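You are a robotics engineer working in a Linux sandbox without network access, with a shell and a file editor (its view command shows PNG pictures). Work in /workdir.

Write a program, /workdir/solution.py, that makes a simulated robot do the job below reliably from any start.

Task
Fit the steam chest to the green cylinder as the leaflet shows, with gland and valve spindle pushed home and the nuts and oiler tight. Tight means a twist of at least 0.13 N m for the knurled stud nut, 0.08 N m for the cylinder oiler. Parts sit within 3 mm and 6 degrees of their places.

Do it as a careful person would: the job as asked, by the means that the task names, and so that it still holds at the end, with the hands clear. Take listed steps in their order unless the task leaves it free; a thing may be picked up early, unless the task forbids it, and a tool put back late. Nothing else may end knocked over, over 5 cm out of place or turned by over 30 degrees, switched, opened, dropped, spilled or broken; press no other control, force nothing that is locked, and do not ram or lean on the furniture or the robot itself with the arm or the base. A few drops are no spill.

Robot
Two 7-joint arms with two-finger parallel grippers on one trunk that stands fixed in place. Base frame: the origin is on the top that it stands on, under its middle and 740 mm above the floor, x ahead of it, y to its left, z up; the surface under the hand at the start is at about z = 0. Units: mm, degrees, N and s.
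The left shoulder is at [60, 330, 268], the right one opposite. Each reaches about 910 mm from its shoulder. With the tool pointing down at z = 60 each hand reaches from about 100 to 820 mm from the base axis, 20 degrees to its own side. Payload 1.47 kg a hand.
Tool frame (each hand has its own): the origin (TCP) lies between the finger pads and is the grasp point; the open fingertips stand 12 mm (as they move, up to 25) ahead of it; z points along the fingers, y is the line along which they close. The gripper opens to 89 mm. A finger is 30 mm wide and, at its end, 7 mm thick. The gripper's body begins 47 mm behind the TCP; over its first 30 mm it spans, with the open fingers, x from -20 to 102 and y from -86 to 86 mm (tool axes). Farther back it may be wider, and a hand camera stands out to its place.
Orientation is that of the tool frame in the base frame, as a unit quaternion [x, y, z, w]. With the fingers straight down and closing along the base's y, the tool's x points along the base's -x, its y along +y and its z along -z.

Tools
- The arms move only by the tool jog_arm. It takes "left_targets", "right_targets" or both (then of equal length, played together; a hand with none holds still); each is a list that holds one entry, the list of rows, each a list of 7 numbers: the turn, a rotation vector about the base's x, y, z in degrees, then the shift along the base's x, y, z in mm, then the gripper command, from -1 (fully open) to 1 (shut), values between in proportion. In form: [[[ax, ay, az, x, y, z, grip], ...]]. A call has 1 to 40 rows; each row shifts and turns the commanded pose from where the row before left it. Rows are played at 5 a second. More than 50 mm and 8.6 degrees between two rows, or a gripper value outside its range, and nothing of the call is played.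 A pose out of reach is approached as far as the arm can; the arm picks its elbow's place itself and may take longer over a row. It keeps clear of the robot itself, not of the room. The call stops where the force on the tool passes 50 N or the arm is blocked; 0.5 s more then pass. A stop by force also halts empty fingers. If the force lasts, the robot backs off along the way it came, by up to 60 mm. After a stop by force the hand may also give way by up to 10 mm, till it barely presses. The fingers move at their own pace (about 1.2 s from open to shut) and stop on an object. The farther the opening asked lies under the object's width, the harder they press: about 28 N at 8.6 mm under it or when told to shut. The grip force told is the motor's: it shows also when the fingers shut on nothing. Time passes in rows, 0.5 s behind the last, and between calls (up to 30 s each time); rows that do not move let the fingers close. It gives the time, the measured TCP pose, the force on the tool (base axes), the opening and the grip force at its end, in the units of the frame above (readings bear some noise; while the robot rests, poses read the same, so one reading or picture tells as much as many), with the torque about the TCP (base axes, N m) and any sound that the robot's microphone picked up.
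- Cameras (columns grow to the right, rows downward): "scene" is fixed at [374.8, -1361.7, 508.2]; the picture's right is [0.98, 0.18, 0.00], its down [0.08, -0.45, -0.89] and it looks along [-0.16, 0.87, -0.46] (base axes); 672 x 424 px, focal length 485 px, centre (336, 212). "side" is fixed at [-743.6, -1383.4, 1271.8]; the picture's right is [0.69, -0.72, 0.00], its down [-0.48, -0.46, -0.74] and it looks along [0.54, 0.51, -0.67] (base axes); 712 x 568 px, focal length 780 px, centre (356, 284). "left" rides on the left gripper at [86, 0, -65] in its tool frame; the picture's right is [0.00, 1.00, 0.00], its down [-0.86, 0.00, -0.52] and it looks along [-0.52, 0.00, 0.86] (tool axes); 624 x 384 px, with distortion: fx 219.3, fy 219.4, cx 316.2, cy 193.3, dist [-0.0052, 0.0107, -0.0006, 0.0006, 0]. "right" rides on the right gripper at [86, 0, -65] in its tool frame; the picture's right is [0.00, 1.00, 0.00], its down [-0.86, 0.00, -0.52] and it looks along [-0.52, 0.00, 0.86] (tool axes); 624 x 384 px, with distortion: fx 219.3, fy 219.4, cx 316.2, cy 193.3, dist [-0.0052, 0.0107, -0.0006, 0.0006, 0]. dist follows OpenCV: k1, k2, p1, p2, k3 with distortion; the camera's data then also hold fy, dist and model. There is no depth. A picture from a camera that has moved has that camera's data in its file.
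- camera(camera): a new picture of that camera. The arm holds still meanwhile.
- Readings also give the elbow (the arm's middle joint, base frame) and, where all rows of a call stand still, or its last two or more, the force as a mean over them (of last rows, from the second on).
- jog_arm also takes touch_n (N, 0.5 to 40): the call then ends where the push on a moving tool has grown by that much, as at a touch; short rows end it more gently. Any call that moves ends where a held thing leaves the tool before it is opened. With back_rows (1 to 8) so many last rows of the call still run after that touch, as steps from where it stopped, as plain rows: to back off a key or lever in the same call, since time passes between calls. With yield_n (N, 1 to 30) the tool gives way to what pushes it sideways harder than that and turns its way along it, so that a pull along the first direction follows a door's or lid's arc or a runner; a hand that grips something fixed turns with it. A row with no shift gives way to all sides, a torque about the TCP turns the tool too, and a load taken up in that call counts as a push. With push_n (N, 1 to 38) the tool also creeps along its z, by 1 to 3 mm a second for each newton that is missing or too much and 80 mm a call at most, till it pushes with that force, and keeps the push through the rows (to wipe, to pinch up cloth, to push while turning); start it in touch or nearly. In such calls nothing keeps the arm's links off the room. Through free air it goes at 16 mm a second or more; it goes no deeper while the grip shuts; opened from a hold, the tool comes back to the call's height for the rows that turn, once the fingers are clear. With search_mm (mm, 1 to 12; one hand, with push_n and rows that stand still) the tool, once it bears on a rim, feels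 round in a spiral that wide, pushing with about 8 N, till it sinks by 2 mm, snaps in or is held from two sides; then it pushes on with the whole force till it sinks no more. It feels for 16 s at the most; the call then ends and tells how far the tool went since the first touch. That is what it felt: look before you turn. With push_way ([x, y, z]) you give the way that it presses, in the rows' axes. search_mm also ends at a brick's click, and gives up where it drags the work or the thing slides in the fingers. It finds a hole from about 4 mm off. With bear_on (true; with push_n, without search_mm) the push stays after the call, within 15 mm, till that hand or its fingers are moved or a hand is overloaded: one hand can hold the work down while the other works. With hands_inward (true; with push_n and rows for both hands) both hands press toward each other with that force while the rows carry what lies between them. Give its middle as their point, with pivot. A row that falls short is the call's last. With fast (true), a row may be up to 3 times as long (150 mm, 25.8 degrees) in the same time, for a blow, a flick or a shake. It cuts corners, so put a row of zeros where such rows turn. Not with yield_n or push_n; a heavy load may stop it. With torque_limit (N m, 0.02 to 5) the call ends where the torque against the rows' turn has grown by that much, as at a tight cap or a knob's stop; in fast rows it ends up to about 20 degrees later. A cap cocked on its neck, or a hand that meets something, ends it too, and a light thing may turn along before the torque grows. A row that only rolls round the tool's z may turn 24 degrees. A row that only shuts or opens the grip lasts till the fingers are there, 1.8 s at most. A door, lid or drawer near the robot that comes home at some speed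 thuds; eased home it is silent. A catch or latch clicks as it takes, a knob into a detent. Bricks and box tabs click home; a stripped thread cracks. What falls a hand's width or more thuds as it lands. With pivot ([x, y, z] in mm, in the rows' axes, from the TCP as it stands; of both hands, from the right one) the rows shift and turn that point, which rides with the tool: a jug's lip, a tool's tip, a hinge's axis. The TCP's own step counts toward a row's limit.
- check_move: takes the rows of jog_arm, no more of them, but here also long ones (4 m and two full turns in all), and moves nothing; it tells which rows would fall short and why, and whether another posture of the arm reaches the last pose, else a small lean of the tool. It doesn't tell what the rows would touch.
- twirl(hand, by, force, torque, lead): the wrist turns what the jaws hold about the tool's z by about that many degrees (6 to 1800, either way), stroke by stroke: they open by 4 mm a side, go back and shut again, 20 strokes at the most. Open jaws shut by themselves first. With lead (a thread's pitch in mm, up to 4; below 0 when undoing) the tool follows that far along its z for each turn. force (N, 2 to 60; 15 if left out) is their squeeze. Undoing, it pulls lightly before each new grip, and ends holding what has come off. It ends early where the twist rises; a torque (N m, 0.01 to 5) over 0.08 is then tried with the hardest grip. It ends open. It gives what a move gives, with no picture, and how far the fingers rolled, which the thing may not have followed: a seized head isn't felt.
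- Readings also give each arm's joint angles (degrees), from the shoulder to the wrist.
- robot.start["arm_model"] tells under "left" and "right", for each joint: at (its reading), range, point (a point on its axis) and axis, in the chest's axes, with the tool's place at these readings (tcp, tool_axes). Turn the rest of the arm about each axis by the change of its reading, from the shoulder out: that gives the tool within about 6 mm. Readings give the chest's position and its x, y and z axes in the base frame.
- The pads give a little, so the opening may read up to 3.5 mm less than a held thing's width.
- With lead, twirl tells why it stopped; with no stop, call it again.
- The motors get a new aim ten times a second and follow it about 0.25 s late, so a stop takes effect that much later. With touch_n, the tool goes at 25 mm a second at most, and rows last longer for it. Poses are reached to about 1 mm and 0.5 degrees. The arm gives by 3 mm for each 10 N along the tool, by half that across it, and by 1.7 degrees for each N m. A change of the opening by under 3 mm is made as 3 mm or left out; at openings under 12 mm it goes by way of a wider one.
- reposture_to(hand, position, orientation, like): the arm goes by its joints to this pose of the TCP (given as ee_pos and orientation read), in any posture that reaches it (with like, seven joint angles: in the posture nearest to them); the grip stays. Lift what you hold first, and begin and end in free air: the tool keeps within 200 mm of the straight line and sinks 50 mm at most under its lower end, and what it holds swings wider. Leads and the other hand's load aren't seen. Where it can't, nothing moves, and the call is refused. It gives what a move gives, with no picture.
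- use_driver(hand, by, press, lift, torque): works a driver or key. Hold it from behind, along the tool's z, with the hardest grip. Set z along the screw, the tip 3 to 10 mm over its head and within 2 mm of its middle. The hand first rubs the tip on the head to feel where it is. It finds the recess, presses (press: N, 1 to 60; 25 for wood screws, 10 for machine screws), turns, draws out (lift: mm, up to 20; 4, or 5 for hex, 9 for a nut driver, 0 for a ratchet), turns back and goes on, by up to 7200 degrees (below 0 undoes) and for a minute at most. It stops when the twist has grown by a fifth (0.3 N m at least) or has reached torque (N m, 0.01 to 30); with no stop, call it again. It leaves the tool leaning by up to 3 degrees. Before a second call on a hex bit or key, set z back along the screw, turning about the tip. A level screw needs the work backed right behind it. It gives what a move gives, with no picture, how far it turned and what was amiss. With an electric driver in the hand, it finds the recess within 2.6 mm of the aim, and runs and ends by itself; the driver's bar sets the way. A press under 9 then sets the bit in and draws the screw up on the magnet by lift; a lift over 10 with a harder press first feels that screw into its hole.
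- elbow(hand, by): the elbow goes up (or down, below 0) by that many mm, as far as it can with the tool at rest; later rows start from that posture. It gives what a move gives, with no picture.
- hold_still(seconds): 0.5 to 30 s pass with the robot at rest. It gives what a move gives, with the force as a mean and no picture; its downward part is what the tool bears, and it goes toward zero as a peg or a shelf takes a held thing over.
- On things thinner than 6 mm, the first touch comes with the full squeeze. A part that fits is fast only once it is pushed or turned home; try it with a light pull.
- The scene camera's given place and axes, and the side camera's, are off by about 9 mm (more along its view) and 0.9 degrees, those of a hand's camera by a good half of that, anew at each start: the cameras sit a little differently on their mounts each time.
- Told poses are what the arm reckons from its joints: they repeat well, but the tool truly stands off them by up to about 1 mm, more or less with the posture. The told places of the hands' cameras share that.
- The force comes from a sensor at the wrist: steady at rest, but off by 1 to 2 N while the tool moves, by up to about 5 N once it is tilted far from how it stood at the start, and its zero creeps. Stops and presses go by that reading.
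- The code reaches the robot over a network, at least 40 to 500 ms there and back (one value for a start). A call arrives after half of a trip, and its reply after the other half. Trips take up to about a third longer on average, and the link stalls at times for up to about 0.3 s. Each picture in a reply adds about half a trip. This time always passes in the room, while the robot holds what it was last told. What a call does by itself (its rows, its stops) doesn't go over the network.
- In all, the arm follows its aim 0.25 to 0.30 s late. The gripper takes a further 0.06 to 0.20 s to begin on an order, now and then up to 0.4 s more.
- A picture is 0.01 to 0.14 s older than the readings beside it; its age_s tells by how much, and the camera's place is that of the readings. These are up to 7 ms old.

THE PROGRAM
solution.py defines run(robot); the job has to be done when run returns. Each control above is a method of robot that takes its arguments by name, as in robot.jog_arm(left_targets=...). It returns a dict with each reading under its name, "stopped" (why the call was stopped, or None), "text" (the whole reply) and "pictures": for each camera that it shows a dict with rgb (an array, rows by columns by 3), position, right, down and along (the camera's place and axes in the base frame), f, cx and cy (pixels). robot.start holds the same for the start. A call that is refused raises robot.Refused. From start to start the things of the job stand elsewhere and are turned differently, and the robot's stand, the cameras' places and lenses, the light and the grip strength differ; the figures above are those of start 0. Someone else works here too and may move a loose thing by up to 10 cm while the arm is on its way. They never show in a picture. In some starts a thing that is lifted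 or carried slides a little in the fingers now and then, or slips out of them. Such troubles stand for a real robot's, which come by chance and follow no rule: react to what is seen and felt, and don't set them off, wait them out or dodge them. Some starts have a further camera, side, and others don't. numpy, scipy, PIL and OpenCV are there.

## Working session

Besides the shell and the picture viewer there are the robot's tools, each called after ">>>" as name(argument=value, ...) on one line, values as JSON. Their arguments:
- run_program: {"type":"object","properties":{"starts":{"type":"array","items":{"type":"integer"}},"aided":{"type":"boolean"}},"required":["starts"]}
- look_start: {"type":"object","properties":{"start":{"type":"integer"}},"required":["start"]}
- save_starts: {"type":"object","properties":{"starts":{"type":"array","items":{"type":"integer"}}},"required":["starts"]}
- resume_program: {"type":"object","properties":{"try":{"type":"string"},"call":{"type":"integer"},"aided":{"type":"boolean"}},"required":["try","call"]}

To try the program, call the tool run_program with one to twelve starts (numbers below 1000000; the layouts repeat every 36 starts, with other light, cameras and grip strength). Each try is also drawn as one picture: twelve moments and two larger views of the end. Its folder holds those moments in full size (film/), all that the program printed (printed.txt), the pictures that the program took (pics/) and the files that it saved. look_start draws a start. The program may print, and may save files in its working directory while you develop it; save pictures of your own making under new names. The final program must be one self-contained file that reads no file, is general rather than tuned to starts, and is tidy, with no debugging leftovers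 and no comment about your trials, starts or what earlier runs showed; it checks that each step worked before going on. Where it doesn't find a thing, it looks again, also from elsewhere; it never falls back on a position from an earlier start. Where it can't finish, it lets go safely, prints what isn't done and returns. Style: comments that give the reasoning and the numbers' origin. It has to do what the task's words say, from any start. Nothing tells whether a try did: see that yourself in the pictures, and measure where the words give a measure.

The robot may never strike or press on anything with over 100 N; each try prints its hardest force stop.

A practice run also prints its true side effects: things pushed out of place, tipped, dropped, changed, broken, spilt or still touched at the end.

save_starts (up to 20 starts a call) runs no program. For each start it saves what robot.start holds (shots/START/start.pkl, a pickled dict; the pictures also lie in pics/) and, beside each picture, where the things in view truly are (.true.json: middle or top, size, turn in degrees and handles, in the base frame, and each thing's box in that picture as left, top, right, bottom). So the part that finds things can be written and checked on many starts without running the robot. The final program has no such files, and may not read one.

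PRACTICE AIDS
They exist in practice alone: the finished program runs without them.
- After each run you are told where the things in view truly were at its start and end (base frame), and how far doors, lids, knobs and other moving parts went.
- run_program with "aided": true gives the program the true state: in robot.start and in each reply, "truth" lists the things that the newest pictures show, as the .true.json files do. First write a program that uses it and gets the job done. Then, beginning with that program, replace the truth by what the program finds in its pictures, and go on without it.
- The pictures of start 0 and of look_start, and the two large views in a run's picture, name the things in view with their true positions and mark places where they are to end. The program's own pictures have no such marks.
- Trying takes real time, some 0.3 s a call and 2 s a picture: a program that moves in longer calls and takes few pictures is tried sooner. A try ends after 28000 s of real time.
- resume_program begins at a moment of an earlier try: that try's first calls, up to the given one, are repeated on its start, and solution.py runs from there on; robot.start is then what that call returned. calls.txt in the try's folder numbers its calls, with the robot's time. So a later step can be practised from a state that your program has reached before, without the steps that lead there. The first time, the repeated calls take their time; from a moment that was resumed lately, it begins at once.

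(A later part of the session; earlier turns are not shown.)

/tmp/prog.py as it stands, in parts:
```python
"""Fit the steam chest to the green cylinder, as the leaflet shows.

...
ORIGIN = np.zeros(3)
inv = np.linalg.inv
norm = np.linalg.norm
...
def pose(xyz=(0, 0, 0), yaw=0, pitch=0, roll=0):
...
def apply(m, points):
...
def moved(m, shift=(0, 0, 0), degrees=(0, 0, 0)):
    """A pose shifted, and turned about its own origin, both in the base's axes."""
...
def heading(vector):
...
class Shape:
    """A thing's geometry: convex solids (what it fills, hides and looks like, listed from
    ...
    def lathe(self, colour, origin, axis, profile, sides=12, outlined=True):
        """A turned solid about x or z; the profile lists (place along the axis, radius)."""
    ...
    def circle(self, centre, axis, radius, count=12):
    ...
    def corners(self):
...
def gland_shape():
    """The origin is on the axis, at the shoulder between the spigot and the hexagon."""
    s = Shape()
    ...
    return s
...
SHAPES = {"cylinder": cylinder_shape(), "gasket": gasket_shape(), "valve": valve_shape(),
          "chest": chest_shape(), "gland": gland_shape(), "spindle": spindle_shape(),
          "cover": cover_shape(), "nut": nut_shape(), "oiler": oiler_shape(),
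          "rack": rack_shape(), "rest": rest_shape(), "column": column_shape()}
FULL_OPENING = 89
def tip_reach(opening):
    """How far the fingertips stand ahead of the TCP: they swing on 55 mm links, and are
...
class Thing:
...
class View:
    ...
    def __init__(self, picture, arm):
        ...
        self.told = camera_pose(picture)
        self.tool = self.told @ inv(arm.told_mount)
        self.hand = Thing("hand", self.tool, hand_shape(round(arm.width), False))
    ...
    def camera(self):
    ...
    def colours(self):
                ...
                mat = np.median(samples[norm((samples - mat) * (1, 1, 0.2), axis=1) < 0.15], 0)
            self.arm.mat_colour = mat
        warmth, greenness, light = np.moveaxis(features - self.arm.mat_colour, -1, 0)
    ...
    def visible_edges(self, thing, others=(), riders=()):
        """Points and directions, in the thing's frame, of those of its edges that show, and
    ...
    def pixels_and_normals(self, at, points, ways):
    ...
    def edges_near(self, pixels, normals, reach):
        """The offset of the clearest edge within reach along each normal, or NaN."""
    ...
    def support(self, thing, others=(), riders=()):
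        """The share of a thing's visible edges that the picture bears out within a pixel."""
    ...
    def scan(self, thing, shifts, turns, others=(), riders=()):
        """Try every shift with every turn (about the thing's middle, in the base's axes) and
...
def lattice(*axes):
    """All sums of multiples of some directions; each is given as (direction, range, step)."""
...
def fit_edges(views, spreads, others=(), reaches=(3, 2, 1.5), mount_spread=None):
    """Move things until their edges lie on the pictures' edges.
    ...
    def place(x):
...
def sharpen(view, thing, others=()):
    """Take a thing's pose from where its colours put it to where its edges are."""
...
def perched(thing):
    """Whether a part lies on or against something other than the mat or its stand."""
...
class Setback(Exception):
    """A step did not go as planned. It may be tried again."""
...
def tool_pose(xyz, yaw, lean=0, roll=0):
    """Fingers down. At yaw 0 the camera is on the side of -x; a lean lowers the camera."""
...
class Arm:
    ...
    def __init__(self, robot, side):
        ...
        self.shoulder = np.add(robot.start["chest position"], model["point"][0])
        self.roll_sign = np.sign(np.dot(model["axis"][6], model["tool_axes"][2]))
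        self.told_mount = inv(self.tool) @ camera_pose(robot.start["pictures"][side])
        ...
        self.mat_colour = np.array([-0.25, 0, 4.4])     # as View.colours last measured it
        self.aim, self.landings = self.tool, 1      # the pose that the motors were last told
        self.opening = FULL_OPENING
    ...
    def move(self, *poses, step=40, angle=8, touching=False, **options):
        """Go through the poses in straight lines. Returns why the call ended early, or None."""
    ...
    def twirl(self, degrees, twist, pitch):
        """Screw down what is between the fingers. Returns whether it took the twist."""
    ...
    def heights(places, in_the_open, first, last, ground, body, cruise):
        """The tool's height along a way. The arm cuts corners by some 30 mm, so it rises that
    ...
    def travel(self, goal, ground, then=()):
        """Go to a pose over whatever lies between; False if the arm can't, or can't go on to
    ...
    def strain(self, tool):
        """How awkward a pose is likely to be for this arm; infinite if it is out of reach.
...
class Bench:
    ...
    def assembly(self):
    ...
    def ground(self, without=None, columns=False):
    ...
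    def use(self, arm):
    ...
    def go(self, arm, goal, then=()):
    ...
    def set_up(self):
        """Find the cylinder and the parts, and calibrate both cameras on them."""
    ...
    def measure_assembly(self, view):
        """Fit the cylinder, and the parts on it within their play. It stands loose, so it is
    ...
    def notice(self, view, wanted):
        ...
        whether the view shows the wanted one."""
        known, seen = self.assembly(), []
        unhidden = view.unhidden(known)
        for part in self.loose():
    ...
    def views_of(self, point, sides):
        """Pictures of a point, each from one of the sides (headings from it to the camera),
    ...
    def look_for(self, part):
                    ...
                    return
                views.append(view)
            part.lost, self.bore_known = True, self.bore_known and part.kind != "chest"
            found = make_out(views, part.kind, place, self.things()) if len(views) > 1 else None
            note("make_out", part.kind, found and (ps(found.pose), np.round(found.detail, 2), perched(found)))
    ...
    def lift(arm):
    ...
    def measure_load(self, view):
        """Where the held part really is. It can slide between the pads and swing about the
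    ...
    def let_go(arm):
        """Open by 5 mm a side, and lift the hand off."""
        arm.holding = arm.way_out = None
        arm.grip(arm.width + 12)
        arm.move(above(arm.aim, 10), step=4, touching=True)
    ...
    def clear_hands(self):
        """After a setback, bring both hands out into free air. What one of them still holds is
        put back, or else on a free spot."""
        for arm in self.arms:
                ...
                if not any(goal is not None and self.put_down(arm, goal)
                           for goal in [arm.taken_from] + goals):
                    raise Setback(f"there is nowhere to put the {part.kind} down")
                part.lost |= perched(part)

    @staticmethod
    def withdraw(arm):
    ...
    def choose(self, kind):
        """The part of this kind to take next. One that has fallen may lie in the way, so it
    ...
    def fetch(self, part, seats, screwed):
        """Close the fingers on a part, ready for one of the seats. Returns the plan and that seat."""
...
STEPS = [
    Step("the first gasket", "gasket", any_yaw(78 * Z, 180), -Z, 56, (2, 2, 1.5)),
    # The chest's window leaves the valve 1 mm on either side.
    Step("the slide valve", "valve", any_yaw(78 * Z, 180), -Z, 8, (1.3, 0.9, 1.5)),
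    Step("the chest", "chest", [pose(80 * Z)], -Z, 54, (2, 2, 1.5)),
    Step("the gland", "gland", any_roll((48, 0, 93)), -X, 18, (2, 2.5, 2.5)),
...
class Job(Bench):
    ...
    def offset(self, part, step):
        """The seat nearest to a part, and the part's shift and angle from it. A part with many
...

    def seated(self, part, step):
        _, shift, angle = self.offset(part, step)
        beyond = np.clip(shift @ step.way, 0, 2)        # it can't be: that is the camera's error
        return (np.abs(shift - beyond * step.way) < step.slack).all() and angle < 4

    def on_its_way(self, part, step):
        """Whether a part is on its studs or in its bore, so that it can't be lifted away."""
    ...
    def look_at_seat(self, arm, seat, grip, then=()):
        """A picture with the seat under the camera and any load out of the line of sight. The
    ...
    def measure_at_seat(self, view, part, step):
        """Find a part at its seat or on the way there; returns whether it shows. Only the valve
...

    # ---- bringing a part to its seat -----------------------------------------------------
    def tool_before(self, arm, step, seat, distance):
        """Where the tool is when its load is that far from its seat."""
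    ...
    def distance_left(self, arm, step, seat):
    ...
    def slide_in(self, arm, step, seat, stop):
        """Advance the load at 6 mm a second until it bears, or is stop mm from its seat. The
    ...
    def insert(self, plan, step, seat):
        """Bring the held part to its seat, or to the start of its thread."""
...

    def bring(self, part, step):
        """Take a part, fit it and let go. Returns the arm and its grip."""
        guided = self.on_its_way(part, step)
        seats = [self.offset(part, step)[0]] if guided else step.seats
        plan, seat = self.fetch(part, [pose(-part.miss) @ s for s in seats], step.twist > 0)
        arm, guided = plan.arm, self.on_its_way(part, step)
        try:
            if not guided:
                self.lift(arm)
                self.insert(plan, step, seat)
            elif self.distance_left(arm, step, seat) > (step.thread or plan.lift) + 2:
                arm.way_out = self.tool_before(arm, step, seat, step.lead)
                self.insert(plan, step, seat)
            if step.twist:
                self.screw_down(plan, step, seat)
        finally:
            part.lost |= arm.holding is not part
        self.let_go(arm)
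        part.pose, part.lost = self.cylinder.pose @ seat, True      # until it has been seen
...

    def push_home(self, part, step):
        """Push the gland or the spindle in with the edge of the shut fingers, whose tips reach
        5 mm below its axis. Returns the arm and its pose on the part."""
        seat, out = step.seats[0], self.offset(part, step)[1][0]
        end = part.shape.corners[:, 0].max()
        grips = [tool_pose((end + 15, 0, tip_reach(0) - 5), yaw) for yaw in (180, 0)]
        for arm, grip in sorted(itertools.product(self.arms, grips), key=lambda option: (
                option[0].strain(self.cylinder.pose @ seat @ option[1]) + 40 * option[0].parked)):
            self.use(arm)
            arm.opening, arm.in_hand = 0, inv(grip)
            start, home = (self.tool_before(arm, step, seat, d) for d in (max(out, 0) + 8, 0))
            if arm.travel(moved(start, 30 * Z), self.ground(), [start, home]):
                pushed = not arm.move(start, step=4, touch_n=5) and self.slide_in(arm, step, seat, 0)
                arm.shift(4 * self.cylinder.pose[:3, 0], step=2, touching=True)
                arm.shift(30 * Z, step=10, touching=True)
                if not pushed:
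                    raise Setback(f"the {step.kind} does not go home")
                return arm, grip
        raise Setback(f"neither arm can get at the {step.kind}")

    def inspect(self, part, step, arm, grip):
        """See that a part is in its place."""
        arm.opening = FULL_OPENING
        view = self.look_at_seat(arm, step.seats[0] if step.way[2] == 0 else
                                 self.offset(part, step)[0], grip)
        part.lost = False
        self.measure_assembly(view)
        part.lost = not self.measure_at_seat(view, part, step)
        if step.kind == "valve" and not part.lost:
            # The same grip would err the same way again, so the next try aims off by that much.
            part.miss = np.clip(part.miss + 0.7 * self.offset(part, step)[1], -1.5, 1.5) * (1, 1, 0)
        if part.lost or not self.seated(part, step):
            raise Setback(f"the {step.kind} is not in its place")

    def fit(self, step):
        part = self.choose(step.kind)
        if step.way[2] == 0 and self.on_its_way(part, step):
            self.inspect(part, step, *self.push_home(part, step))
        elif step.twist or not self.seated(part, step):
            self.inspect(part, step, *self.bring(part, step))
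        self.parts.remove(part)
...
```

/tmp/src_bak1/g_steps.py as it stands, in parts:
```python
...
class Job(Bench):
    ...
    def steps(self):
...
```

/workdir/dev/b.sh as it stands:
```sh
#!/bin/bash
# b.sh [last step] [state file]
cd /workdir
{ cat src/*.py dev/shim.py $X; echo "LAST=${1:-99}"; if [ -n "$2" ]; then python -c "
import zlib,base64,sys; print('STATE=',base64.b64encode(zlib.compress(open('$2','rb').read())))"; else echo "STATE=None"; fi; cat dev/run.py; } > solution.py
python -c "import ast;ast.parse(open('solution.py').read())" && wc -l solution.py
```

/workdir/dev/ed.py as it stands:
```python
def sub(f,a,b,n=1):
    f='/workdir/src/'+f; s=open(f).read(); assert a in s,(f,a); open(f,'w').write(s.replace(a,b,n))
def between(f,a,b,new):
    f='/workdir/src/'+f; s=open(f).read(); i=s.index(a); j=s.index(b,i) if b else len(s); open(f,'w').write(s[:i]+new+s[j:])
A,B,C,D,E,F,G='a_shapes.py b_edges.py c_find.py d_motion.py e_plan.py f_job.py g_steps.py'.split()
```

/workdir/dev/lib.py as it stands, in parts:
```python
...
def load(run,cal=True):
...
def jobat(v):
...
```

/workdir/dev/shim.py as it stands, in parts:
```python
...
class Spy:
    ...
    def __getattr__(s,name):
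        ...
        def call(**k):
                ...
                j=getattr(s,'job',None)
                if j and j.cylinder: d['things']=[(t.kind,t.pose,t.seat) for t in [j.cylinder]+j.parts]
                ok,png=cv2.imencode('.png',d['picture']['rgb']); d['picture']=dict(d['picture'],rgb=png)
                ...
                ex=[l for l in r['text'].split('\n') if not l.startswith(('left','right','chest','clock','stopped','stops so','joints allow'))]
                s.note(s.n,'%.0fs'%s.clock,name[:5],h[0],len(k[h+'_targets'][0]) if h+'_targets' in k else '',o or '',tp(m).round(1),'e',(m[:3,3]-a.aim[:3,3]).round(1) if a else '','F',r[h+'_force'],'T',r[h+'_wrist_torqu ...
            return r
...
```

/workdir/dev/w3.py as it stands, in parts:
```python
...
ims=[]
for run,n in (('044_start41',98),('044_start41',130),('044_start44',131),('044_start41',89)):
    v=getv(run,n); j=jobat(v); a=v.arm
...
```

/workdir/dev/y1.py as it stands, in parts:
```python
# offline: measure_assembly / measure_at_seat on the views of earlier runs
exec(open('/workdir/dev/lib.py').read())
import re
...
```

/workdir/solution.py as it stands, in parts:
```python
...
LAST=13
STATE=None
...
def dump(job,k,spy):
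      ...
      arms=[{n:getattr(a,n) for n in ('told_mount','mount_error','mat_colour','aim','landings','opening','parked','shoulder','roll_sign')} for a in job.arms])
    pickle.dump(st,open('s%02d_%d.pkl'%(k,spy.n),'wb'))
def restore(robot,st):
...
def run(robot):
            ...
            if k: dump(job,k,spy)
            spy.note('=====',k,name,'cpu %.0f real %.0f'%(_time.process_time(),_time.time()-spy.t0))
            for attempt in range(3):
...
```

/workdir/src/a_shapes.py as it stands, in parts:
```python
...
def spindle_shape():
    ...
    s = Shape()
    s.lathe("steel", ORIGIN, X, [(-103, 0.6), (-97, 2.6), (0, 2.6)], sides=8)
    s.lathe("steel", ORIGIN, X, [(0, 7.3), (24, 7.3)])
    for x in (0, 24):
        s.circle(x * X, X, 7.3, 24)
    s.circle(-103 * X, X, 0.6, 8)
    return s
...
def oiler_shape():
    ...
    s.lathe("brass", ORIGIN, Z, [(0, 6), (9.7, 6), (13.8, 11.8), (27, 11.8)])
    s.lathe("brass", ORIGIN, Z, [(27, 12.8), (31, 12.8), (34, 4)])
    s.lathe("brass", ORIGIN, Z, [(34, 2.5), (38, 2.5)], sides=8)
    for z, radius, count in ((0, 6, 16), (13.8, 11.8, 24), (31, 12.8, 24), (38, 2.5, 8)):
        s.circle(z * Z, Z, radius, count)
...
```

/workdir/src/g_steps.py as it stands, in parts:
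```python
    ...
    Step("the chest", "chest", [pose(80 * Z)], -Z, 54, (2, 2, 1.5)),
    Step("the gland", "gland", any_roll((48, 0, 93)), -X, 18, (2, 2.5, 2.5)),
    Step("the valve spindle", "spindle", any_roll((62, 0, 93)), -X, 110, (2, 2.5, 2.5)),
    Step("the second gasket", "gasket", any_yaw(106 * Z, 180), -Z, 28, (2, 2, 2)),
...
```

View /workdir/dev/m.png

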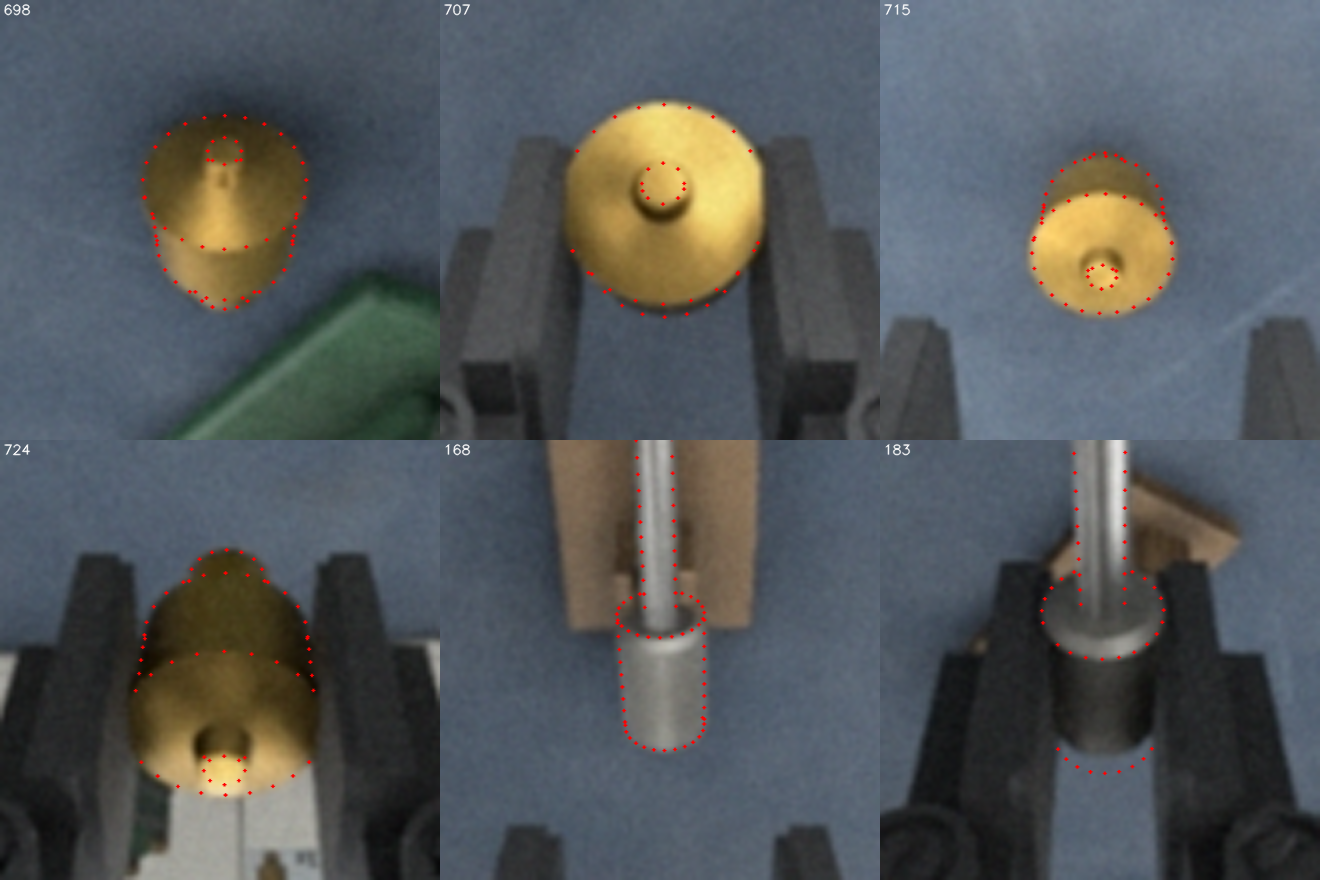

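```bash
cd /workdir && cat > dev/y2.py <<'EOF'
exec(open('/workdir/dev/lib.py').read())
def note(*a): pass
kind=sys.argv[1]; data=[]
for run in ('044_start56','044_start1','044_start5','044_start44','044_start41','044_start37'):
    for v in load(run)[0]:
        if 'things' not in v.d: continue
        j=jobat(v)
        for p in j.parts+j.fitted:
            if p.kind==kind and norm(apply(p.pose,(10,0,0) if kind=='spindle' else (0,0,20))-v.camera[:3,3])<175 and len(v.visible_edges(p,j.assembly())[0])>30:
                if v.arm.holding is p: j.measure_load(v)
                elif p in j.parts and p.pose[2,3]<40: sharpen(v,p)
                else: j.measure_assembly(v)
                if v.support(p,j.assembly())>.45: data.append((v,p.pose,j.assembly() if p.pose[2,3]>60 else [],p,v.arm.mount_error))
print(len(data))
def spindle(c,r,L,rr,cr):
    s=Shape(); s.lathe("steel", ORIGIN, X, [(-103, 0.6), (-97, rr), (0, rr)], sides=8)
    s.lathe("steel", ORIGIN, X, [(0,r-cr),(c,r),(L-c, r), (L, r-cr)])
    for x,q in ((0,r-cr),(c,r),(L-c,r),(L,r-cr)): s.circle(x*X,X,q,20)
    s.circle(-103 * X, X, 0.6, 8); return s
def oiler(rim,zr,knob,body,zb):
    s = Shape()
    s.lathe("brass", ORIGIN, Z, [(0, 6), (9.7, 6), (zb, body), (27, body)])
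    s.lathe("brass", ORIGIN, Z, [(27, rim), (zr, rim), (34, 4)])
    s.lathe("brass", ORIGIN, Z, [(34, knob), (38, knob)], sides=8)
    for z, radius, count in ((0, 6, 16), (zb, body, 24), (zr, rim, 24), (38, knob, 8)): s.circle(z * Z, Z, radius, count)
    return s
def cost(shape):
    tot=[]
    for v,at,oth,p,me in data:
        v.arm.mount_error=me; oth=[o for o in oth if o is not p]; t=Thing(kind,at,shape)
        if kind=='spindle': v.scan(t,lattice((at[:3,0],3,.5)),[ORIGIN],oth)
        fit_edges([v],{t:[.7,.7,.7,.5,.5,.5]},oth,reaches=(2,1.5))
        P,W=v.visible_edges(t,oth); px,n=v.pixels_and_normals(t.pose,P,W); o=np.nan_to_num(np.abs(v.edges_near(px,n,2)),nan=1.2)
        tot.append(np.minimum(o,1.2).mean())
    return np.mean(tot)
f,x,st=(spindle,[1.3,7.4,25,2.6,1.3],[.3,.15,.5,.1,.3]) if kind=='spindle' else (oiler,[13,31,3,11.8,13.8],[.15,.5,.25,.2,.6])
print('old',cost(SHAPES[kind])); best=cost(f(*x)); print(x,best)
for it in range(2):
    for i in range(len(x)):
        for sg in (1,-1):
            while True:
                y=list(x); y[i]=round(y[i]+sg*st[i],2); c=cost(f(*y))
                if c>=best: break
                x,best=y,c
    print(x,best)
EOF
(python dev/y2.py spindle > /tmp/s.txt 2>&1 &) ; timeout 560 python dev/y2.py oiler; sleep 5; cat /tmp/s.txt
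```

```text
18
old 0.4087783216760127
[13, 31, 3, 11.8, 13.8] 0.40426236278990335
[13, 31, 2.75, 11.8, 13.8] 0.389558891759862
[13, 31, 2.75, 11.8, 13.8] 0.389558891759862
```

```bash
sleep 30; cat /tmp/s.txt; pgrep -fa y2.py
```

```text
36
old 0.5057283203382325
[1.3, 7.4, 25, 2.6, 1.3] 0.5360066511976379
[1.9, 7.4, 24.5, 2.8, 1.3] 0.4951937698387976
[1.9, 7.4, 24.5, 2.8, 1.3] 0.4951937698387976
```

```bash
cd /workdir && python - <<'EOF'
exec(open('/workdir/dev/ed.py').read())
sub(A,'[(27, 12.8), (31, 12.8), (34, 4)]','[(27, 13), (31, 13), (34, 4)]')
sub(A,'[(34, 2.5), (38, 2.5)]','[(34, 2.75), (38, 2.75)]')
sub(A,'(31, 12.8, 24), (38, 2.5, 8)','(31, 13, 24), (38, 2.75, 8)')
sub(A,'[(-103, 0.6), (-97, 2.6), (0, 2.6)]','[(-103, 0.6), (-97, 2.8), (0, 2.8)]')
sub(A,'''    s.lathe("steel", ORIGIN, X, [(0, 7.3), (24, 7.3)])
    for x in (0, 24):
        s.circle(x * X, X, 7.3, 24)
''','''    head = [(0, 6.1), (1.9, 7.4), (22.6, 7.4), (24.5, 6.1)]
    s.lathe("steel", ORIGIN, X, head)
    for x, radius in head:
        s.circle(x * X, X, radius, 20)
''')
sub(G,'-X, 18, (2, 2.5, 2.5))','-X, 18, (2.5, 2.5, 2.5))')
sub(G,'-X, 110, (2, 2.5, 2.5))','-X, 110, (3, 2.5, 2.5))')
EOF
python dev/y1.py 044_start41 044_start44 044_start5 044_start56 044_start1 044_start37| grep "spindle\|oiler\|NO" | cut -c1-150
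```

```text
start41 98 [ 0.5  0.3  0.1 -0.2] [(0.76, 339)]  SEAT valve [ 2.2  0.7 -0. ] 0.9 e0.89 c0.86 NO true [2. 1. 0.]
start41 114 [ 0.3  0.2 -0.1 -0.2] [(0.8, 358)]  SEAT valve [ 2.5  0.3 -0. ] 0.4 e0.93 c0.87 NO true [2. 0. 0.]
start41 130 [ 0.5  0.1 -0.1 -0.2] [(0.84, 358)]  SEAT valve [ 4.3 -0.4 -0. ] 0.8 e0.93 c0.87 NO true [4. 0. 0.]
start41 266 [-1.2  1.4  0.7 -0.2] [(0.73, 322)] load spindle 0.85 [ 3.2 -0.  -0.6] 
start41 272 [-0.2  4.   0.6  0.4] [(0.7, 138)] load spindle 0.89 [ 1.4  0.3 -0.3] 
start41 286 [-1.   1.8  0.6 -0.2] [(0.74, 368)]  SEAT spindle [ 1.  -0.2 -0.1] 0.4 e0.64 c0.35  true [-1.  0. -1.]
start44 103 [ 0.9 -0.4 -0.1 -0.3] [(0.69, 347)]  SEAT valve [-3.1  1.4  0. ] 0.6 e0.93 c0.88 NO true [-3.  1.  0.]
start44 116 [ 1.3 -0.7 -0.1 -0.3] [(0.7, 347)]  SEAT valve [-3.1  0.3 -0. ] 0.2 e1.00 c0.88 NO true [-3.  0.  0.]
start44 131 [ 1.  -0.8  0.1 -0.2] [(0.66, 326)]  SEAT valve [-3.  -0.4 -0.1] 0.3 e0.93 c0.88 NO true [-3. -1.  0.]
start44 339 [ 1.7 -1.5  0.  -0. ] [(0.74, 298)] load spindle 0.90 [ 1.3 -0.2 -0.9] 
start44 342 [ 2.2  1.1 -0.5  0.4] [(0.65, 136)] load spindle 0.85 [ 1.4 -0.1 -0.6] 
start44 356 [ 1.9 -1.1  0.3  0.2] [(0.75, 366)]  SEAT spindle [ 0.2  1.1 -0.1] 0.8 e0.59 c0.33  true [-1.  1. -1.]
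start44 376 [ 1.8 -0.7  0.1 -0. ] [(0.69, 366)]  SEAT spindle [ 0.3  0.5 -0.1] 0.6 e0.62 c0.34  true [-1.  1. -1.]
start44 819 [ 1.  -1.1  0.3 -0.1] [(0.82, 337)] load oiler 0.67 [-1.6  0.6  0.5] 
start44 860 [ 1.2 -0.1  0.1 -0.1] [(0.81, 324)]  SEAT oiler [-0.1  0.6  1.5] 0.6 e0.79 c0.82 
_start5 102 [ 0.3  1.2 -0.1 -0.3] [(0.79, 304)]  SEAT valve [-0.4  1.5 -0.1] 0.2 e0.91 c0.91 NO true [-1.  2.  0.]
_start5 229 [-0.3 -0.5  0.4 -0.2] [(0.76, 296)] load spindle 0.88 [ 1.4 -1.2 -0.8] 
_start5 235 [ 0.2  1.6  0.1 -0.2] [(0.77, 93)] load spindle 0.83 [ 1.3  0.4 -0.7] 
_start5 253 [-0.6 -0.6  0.2 -0.4] [(0.76, 370)]  SEAT spindle [ 0.3 -0.3 -0.2] 0.8 e0.74 c0.35  true [-2. -1. -1.]
_start5 279 [ 0.3  1.3 -0.2 -0.5] [(0.77, 293)]  SEAT gasket [-1.1  0.7  4.9] 1.6 e0.75 c0.85 NO
_start5 731 [-0.  -0.8 -0.6 -0.3] [(0.85, 349)] load oiler 0.77 [-0.4 -1.1  0.1] 
_start5 765 [-0.2 -1.  -0.3 -0.2] [(0.88, 339)]  SEAT oiler [0.5 0.1 0.6] 0.1 e0.85 c0.84 
start56 102 [-0.9  1.1 -0.7 -0.1] [(0.84, 311)]  SEAT valve [-0.9 -1.   0.1] 0.2 e0.95 c0.90 NO true [-1. -1.  0.]
start56 177 [ 1.7 -0.6 -0.1 -0.4] [(0.8, 159)] load spindle 0.77 [-2.9 -0.3  0.6] 
start56 183 [ 0.7 -0.6 -0.1  0.5] [] load spindle 0.68 [-1.6 -0.1  0.3] 
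start56 203 [ 2.3 -0.1 -0.2 -0.9] [(0.75, 183)]  SEAT spindle [-0.5  0.6 -0.4] 0.5 e0.53 c0.40  true [-1.  1. -1.]
start56 220 [ 2.5 -0.6 -0.2 -0.2] [(0.61, 185)]  SEAT spindle [-1.1  0.4 -0.8] 0.7 e0.70 c0.42  true [-1.  1. -1.]
start56 238 [ 2.6 -0.5 -0.2 -0.2] [(0.63, 185)]  SEAT spindle [-0.9  0.1 -0.6] 0.5 e0.73 c0.43  true [-1.  0. -1.]
start56 724 [ 1.  -0.4  0.1 -0.4] [(0.76, 358)] load oiler 0.77 [-2.5 -0.   0.6] 
start56 765 [ 0.8  0.2  0.1 -0.3] [(0.8, 345)]  SEAT oiler [-0.1  0.1  0.5] 0.5 e0.78 c0.92 
_start1 104 [-0.1  1.5 -0.1  0.6] [(0.78, 317)]  SEAT valve [-3.2 -1.  -0.1] 1.4 e0.96 c0.93 NO true [-3. -1.  0.]
_start1 120 [-0.1  1.5  0.   0.7] [(0.82, 324)]  SEAT valve [-1.5  0.4 -0. ] 1.1 e0.95 c0.92 NO true [-1.  0.  0.]
_start1 221 [-0.3 -0.8 -0.4  0.6] [(0.87, 163)] load spindle 0.82 [-0.2 -1.   0.5] 
_start1 224 [ 0.3  1.6  0.8 -0.2] [] load spindle 0.75 [ 1.2 -0.   0.5] 
_start1 242 [ 0.  -0.7 -0.1  0.1] [(0.79, 196)]  SEAT spindle [-0.9  0.3 -0.8] 0.8 e0.72 c0.41  true [-2.  1. -1.]
_start1 643 [0.8 0.7 0.7 0.9] [(0.91, 312)] load oiler 0.79 [-1.8  1.3 -0.1] 
_start1 683 [0.6 0.8 0.6 1. ] [(0.89, 306)]  SEAT oiler [-0.5 -0.7  0.1] 0.4 e0.87 c0.79 
```

```bash
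cd /workdir && python - <<'EOF'
exec(open('/workdir/dev/ed.py').read())
sub(G,'''    def seated(self, part, step):
        _, shift, angle = self.offset(part, step)
        beyond = np.clip(shift @ step.way, 0, 2)        # it can't be: that is the camera's error
        return (np.abs(shift - beyond * step.way) < step.slack).all() and angle < 4
''','''    def seated(self, part, step, more_slack=0):
        _, shift, angle = self.offset(part, step)
        beyond = np.clip(shift @ step.way, 0, 2)        # it can't be: that is the camera's error
        return (np.abs(shift - beyond * step.way) - more_slack < step.slack).all() and angle < 4
''')
sub(G,'''    # ---- bringing a part to its seat''','''    def in_place(self, part, step, first_views=(), more_slack=0):
        """Whether one of two looks shows a part in its place."""
        sides = heading(self.cylinder.pose[:, 0]) + np.array([0, 45, -45, 90, -90])
        for view in itertools.islice(itertools.chain(first_views,
                                                     self.views_of(part.centre, sides)), 2):
            self.measure_assembly(view)
            part.lost = not self.measure_at_seat(view, part, step)
            if not part.lost and self.seated(part, step, more_slack):
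                return True
        return False

    # ---- bringing a part to its seat''')
sub(G,'''        arm.holding = arm.way_out = None
        if norm(shift) > 2''','''        arm.holding = arm.way_out = None
        if norm(shift) > 2''')
between(G,'    def bring(self','    def push_home','''    def bring(self, part, step):
        """Take a part, fit it and let go. Returns a view of it."""
        seats = [self.offset(part, step)[0]] if self.on_its_way(part, step) else step.seats
        plan, seat = self.fetch(part, [pose(-part.miss) @ at for at in seats], step.twist > 0)
        arm = plan.arm
        if not self.on_its_way(part, step):
            self.lift(arm)
            self.insert(plan, step, seat)
        elif self.distance_left(arm, step, seat) > (step.thread or plan.lift) + 1:
            arm.way_out = self.tool_before(arm, step, seat, step.lead)
            self.insert(plan, step, seat)
        if step.twist:
            self.screw_down(plan, step, seat)
        self.let_go(arm)
        part.pose, arm.opening = self.cylinder.pose @ seat, FULL_OPENING
        return self.look_at_seat(arm, seat, plan.grip)

''')
between(G,'    def push_home','','''    def push_home(self, part, step):
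        """Push the gland or the spindle in with the edge of the shut fingers, whose tips reach
        5 mm below its axis. Returns a view of it."""
        seat, out = step.seats[0], max(self.offset(part, step)[1][0], 0)
        end = part.shape.corners[:, 0].max()
        grips = [tool_pose((end + 15, 0, tip_reach(0) - 5), yaw) for yaw in (180, 0)]
        for arm, grip in sorted(itertools.product(self.arms, grips), key=lambda option: (
                option[0].strain(self.cylinder.pose @ seat @ option[1]) + 40 * option[0].parked)):
            self.use(arm)
            arm.opening, arm.in_hand = 0, inv(grip)
            start, home = (self.tool_before(arm, step, seat, d) for d in (out + 8, 0))
            if arm.travel(moved(start, 30 * Z), self.ground(), [start, home]):
                if not arm.move(start, step=4, touch_n=5):
                    self.slide_in(arm, step, seat, 0)
                arm.shift(4 * self.cylinder.pose[:3, 0], step=2, touching=True)
                arm.shift(30 * Z, step=10, touching=True)
                arm.opening = FULL_OPENING
                return self.look_at_seat(arm, seat, grip)
        raise Setback(f"neither arm can get at the {step.kind}")

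    # ---- the job as a whole --------------------------------------------------------------
    def unfit(self, part):
        self.fitted.remove(part)
        self.parts.append(part)
        part.step = None

    def review(self):
        """Nothing holds the valve, or the gland without the spindle, so they may be knocked out
        of place. Then what has been fitted since is taken off again."""
        for part in self.fitted:
            last = part is self.fitted[-1]
            if (part.kind == "valve" or part.kind == "gland" and last) \\
                    and not self.in_place(part, part.step, more_slack=0 if last else 1):
                while self.fitted[-1] is not part:
                    top, step = self.fitted[-1], self.fitted[-1].step
                    self.unfit(top)
                    arm = self.fetch(top, [self.offset(top, step)[0]], False)[0].arm
                    arm.way_out = moved(arm.aim, -step.lead * self.cylinder.pose[:3, :3] @ step.way)
                    self.clear_hands()
                self.unfit(part)
                raise Setback(f"the {part.kind} has been knocked out of place")

    def fit(self, step, again):
        part, views = self.choose(step.kind), []
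        # The second gasket can't be picked off the chest, so it is the last chance for a review.
        if not perched(part) and (len(self.fitted) == 5 or len(self.fitted) < 5 and again):
            self.review()
        if step.way[2] == 0 and self.on_its_way(part, step):
            views = [self.push_home(part, step)]
        elif step.twist or not self.seated(part, step):
            views = [self.bring(part, step)]
        if not self.in_place(part, step, views):
            if step.kind == "valve" and views and not part.lost:
                # The same grip would err the same way, so the next try allows for most of it.
                part.miss = np.clip(part.miss + 0.7 * self.offset(part, step)[1], -2, 2) * (1, 1, 0)
            raise Setback(f"the {step.kind} is not in its place")
        self.parts.remove(part)
        self.fitted.append(part)
        part.step = step
        if step is STEPS[-1]:
            # The gland and the spindle are only pushed in, and can work out while the nuts are
            # tightened. So the spindle, whose head bears on the gland, is pushed home once more.
            spindle = self.fitted[4]
            self.unfit(spindle)
            self.in_place(spindle, STEPS[4])

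    def undone(self):
        return [step for step in STEPS if not any(part.step is step for part in self.fitted)]

    def work(self, errors):
        """Go through the steps. After a setback the hands are cleared, and the step is taken up
        again from what is seen then, ten times at the most."""
        setbacks, trouble = collections.Counter(), False
        while self.undone() and max(setbacks.values(), default=0) < 10:
            step = self.undone()[0]
            note("=====", len(self.fitted) + 1, step.name)
            try:
                if trouble:
                    self.clear_hands()
                if not self.ready:
                    self.set_up()
                self.fit(step, setbacks[step.name] > 0)
                trouble = False
            except errors as error:
                print(f"Setback with {step.name}: {error}.")
                note("SETBACK", error)
                setbacks[step.name] += 1
                trouble = True


def run(robot):
    job, errors = Job(robot), (Setback, robot.Refused)
    job.work(errors)
    for tidy_up in (job.clear_hands, *(functools.partial(job.park, arm) for arm in job.arms)):
        try:
            tidy_up()
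        except errors as error:
            print(f"While clearing the hands: {error}.")
    undone = ", ".join(step.name for step in job.undone())
    print(f"Not fitted: {undone}." if undone else "The steam chest is fitted.")
''')
sub(F,'''        known, seen = self.assembly(), []
        unhidden''','''        if perched(wanted):
            self.measure_assembly(view)
        known, seen = self.assembly(), []
        unhidden''')
sub(F,'''                    return
                views.append(view)
''','''                    return
                if not views and norm((place - self.cylinder.centre)[:2]) < 120:
                    self.measure_assembly(view)
                views.append(view)
''')
sub(F,'''                           for goal in [arm.taken_from] + goals):
                    raise Setback(f"there is nowhere to put the {part.kind} down")
''','''                           for goal in [arm.taken_from] + goals):
                    arm.shift((20 - arm.aim[2, 3]) * Z, step=4, touch_n=4, touching=True)
                    self.let_go(arm)
                    part.lost = True
''')
sub(F,"put back, or else on a free spot.","put back, or else on a free spot, or at worst on whatever is under it.")
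EOF
cat > dev/run.py <<'EOF'
import traceback, base64
SPY=None
def note(*a):
    if a[0]=='=====':
        SPY.note(*a,'cpu %.0f real %.0f'%(_time.process_time(),_time.time()-SPY.t0))
        if a[1]>=LAST: raise Enough()
        if SPY.job.ready and not any(x.holding for x in SPY.job.arms): dump(SPY.job,a[1],SPY)
    else: SPY.note('   #',*a)
    if a[0]=='SETBACK' and not isinstance(a[1],Setback): SPY.note(traceback.format_exc())
class Enough(BaseException): pass
def dump(job,k,spy):
    def th(t): return (t.kind,t.pose,t.lost,t.step and [s.name for s in STEPS].index(t.step.name),t.stand and job.stands.index(t.stand))
    st=dict(cyl=job.cylinder.pose,parts=[th(t) for t in job.fitted+job.parts],stands=[(s.kind,s.pose) for s in job.stands],heights=job.heights[::5,::5].astype(np.uint8),bore=job.bore_known,
      arms=[{n:getattr(a,n) for n in ('mount_error','mat_colour','aim','landings','opening','parked','told_mount','shoulder','roll_sign')} for a in job.arms])
    pickle.dump(st,open('s%02d_%d.pkl'%(k,spy.n),'wb'))
def restore(job,robot,st):
    job.arms=[]
    for side,d in zip(('left','right'),st['arms']):
        a=Arm.__new__(Arm); a.__dict__.update(d); a.robot=robot; a.side=side; a.holding=a.in_hand=a.way_out=a.taken_from=None; a.calibrated=True; job.arms.append(a)
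    r=robot.hold_still(seconds=.5)
    for a in job.arms: a.reply=r
    job.left,job.right=job.arms; job.columns=[Thing("column", pose(foot * (1, 1, 0))) for foot in (job.left.shoulder, job.right.shoulder, ORIGIN)]
    job.cylinder=Thing('cylinder',st['cyl']); job.parts=[]; job.fitted=[]; job.stands=[Thing(k,p) for k,p in st['stands']]; job.searches=0; job.ready=True
    for k,p,lost,s,sd in st['parts']:
        t=Thing(k,p); t.lost=lost; t.step=None if s is None else STEPS[s]; t.stand=None if sd is None else job.stands[sd]; (job.parts if s is None else job.fitted).append(t)
    job.heights=np.kron(st['heights'],np.ones((5,5))).astype(np.float32); job.bore_known=st['bore']
_init=Job.__init__
def __init(job,robot):
    if STATE:
        import zlib; restore(job,robot,pickle.loads(zlib.decompress(base64.b64decode(STATE))))
    else: _init(job,robot)
    SPY.arms={a.side:a for a in job.arms}; SPY.job=job
Job.__init__=__init
_run=run
def run(robot):
    global SPY
    SPY=spy=Spy(robot)
    try: _run(spy)
    except Enough: pass
    except Exception as e:
        spy.note(traceback.format_exc()); print('CRASH',repr(e))
    print(round(spy.clock),'s; real',round(_time.time()-spy.t0),'cpu',round(_time.process_time()))
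EOF
python - <<'EOF'
s=open('/workdir/dev/shim.py').read()
s=s.replace("d['things']=[(t.kind,t.pose,t.seat) for t in [j.cylinder]+j.parts]","d['things']=[(t.kind,t.pose,[x.name for x in STEPS].index(t.step.name) if t.step else 'lost' if t.lost else None) for t in [j.cylinder]+j.fitted+j.parts+j.stands]")
s=s.replace("""'J7',r[h+'_joint angles'][6],""","""'J7',r[h+'_joint angles'][6],'el',round(r[h+'_elbow'][2]),""")
open('/workdir/dev/shim.py','w').write(s)
EOF
cat > dev/x4.py <<'EOF'
# after tight: twirl again with higher twists and log the true yaw
_sd=Job.screw_down
def screw_down(self, plan, step, seat):
    _sd(self,plan,step,seat); arm=plan.arm
    def yaw():
        r=arm.robot.camera(camera=arm.side); P=(self.cylinder.pose@seat)[:3,3]
        T=[t for t in r['truth'] if KIND.get(t['name'])==step.kind]
        return min(T,key=lambda t:norm(np.array(t['centre'])-P))['yaw'] if T else None
    out=[yaw()]
    for tw in ((0.16,0.19,0.22) if step.kind=='nut' else (0.12,0.15)) if step.name in('nut 2','nut 4','the oiler') else ():
        arm.shift((0.5-self.distance_left(arm,step,seat))*Z,touching=True)
        out.append((tw,arm.twirl(120,tw,0.01),yaw()))
    note('TIGHT',step.name,out)
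Job.screw_down=screw_down
EOF
X=dev/x4.py dev/b.sh; python -m pyflakes /tmp/prog.py 2>/dev/null | head; python -c "exec(open('dev/lib.py').read())"
```

```text
2389 solution.py
```

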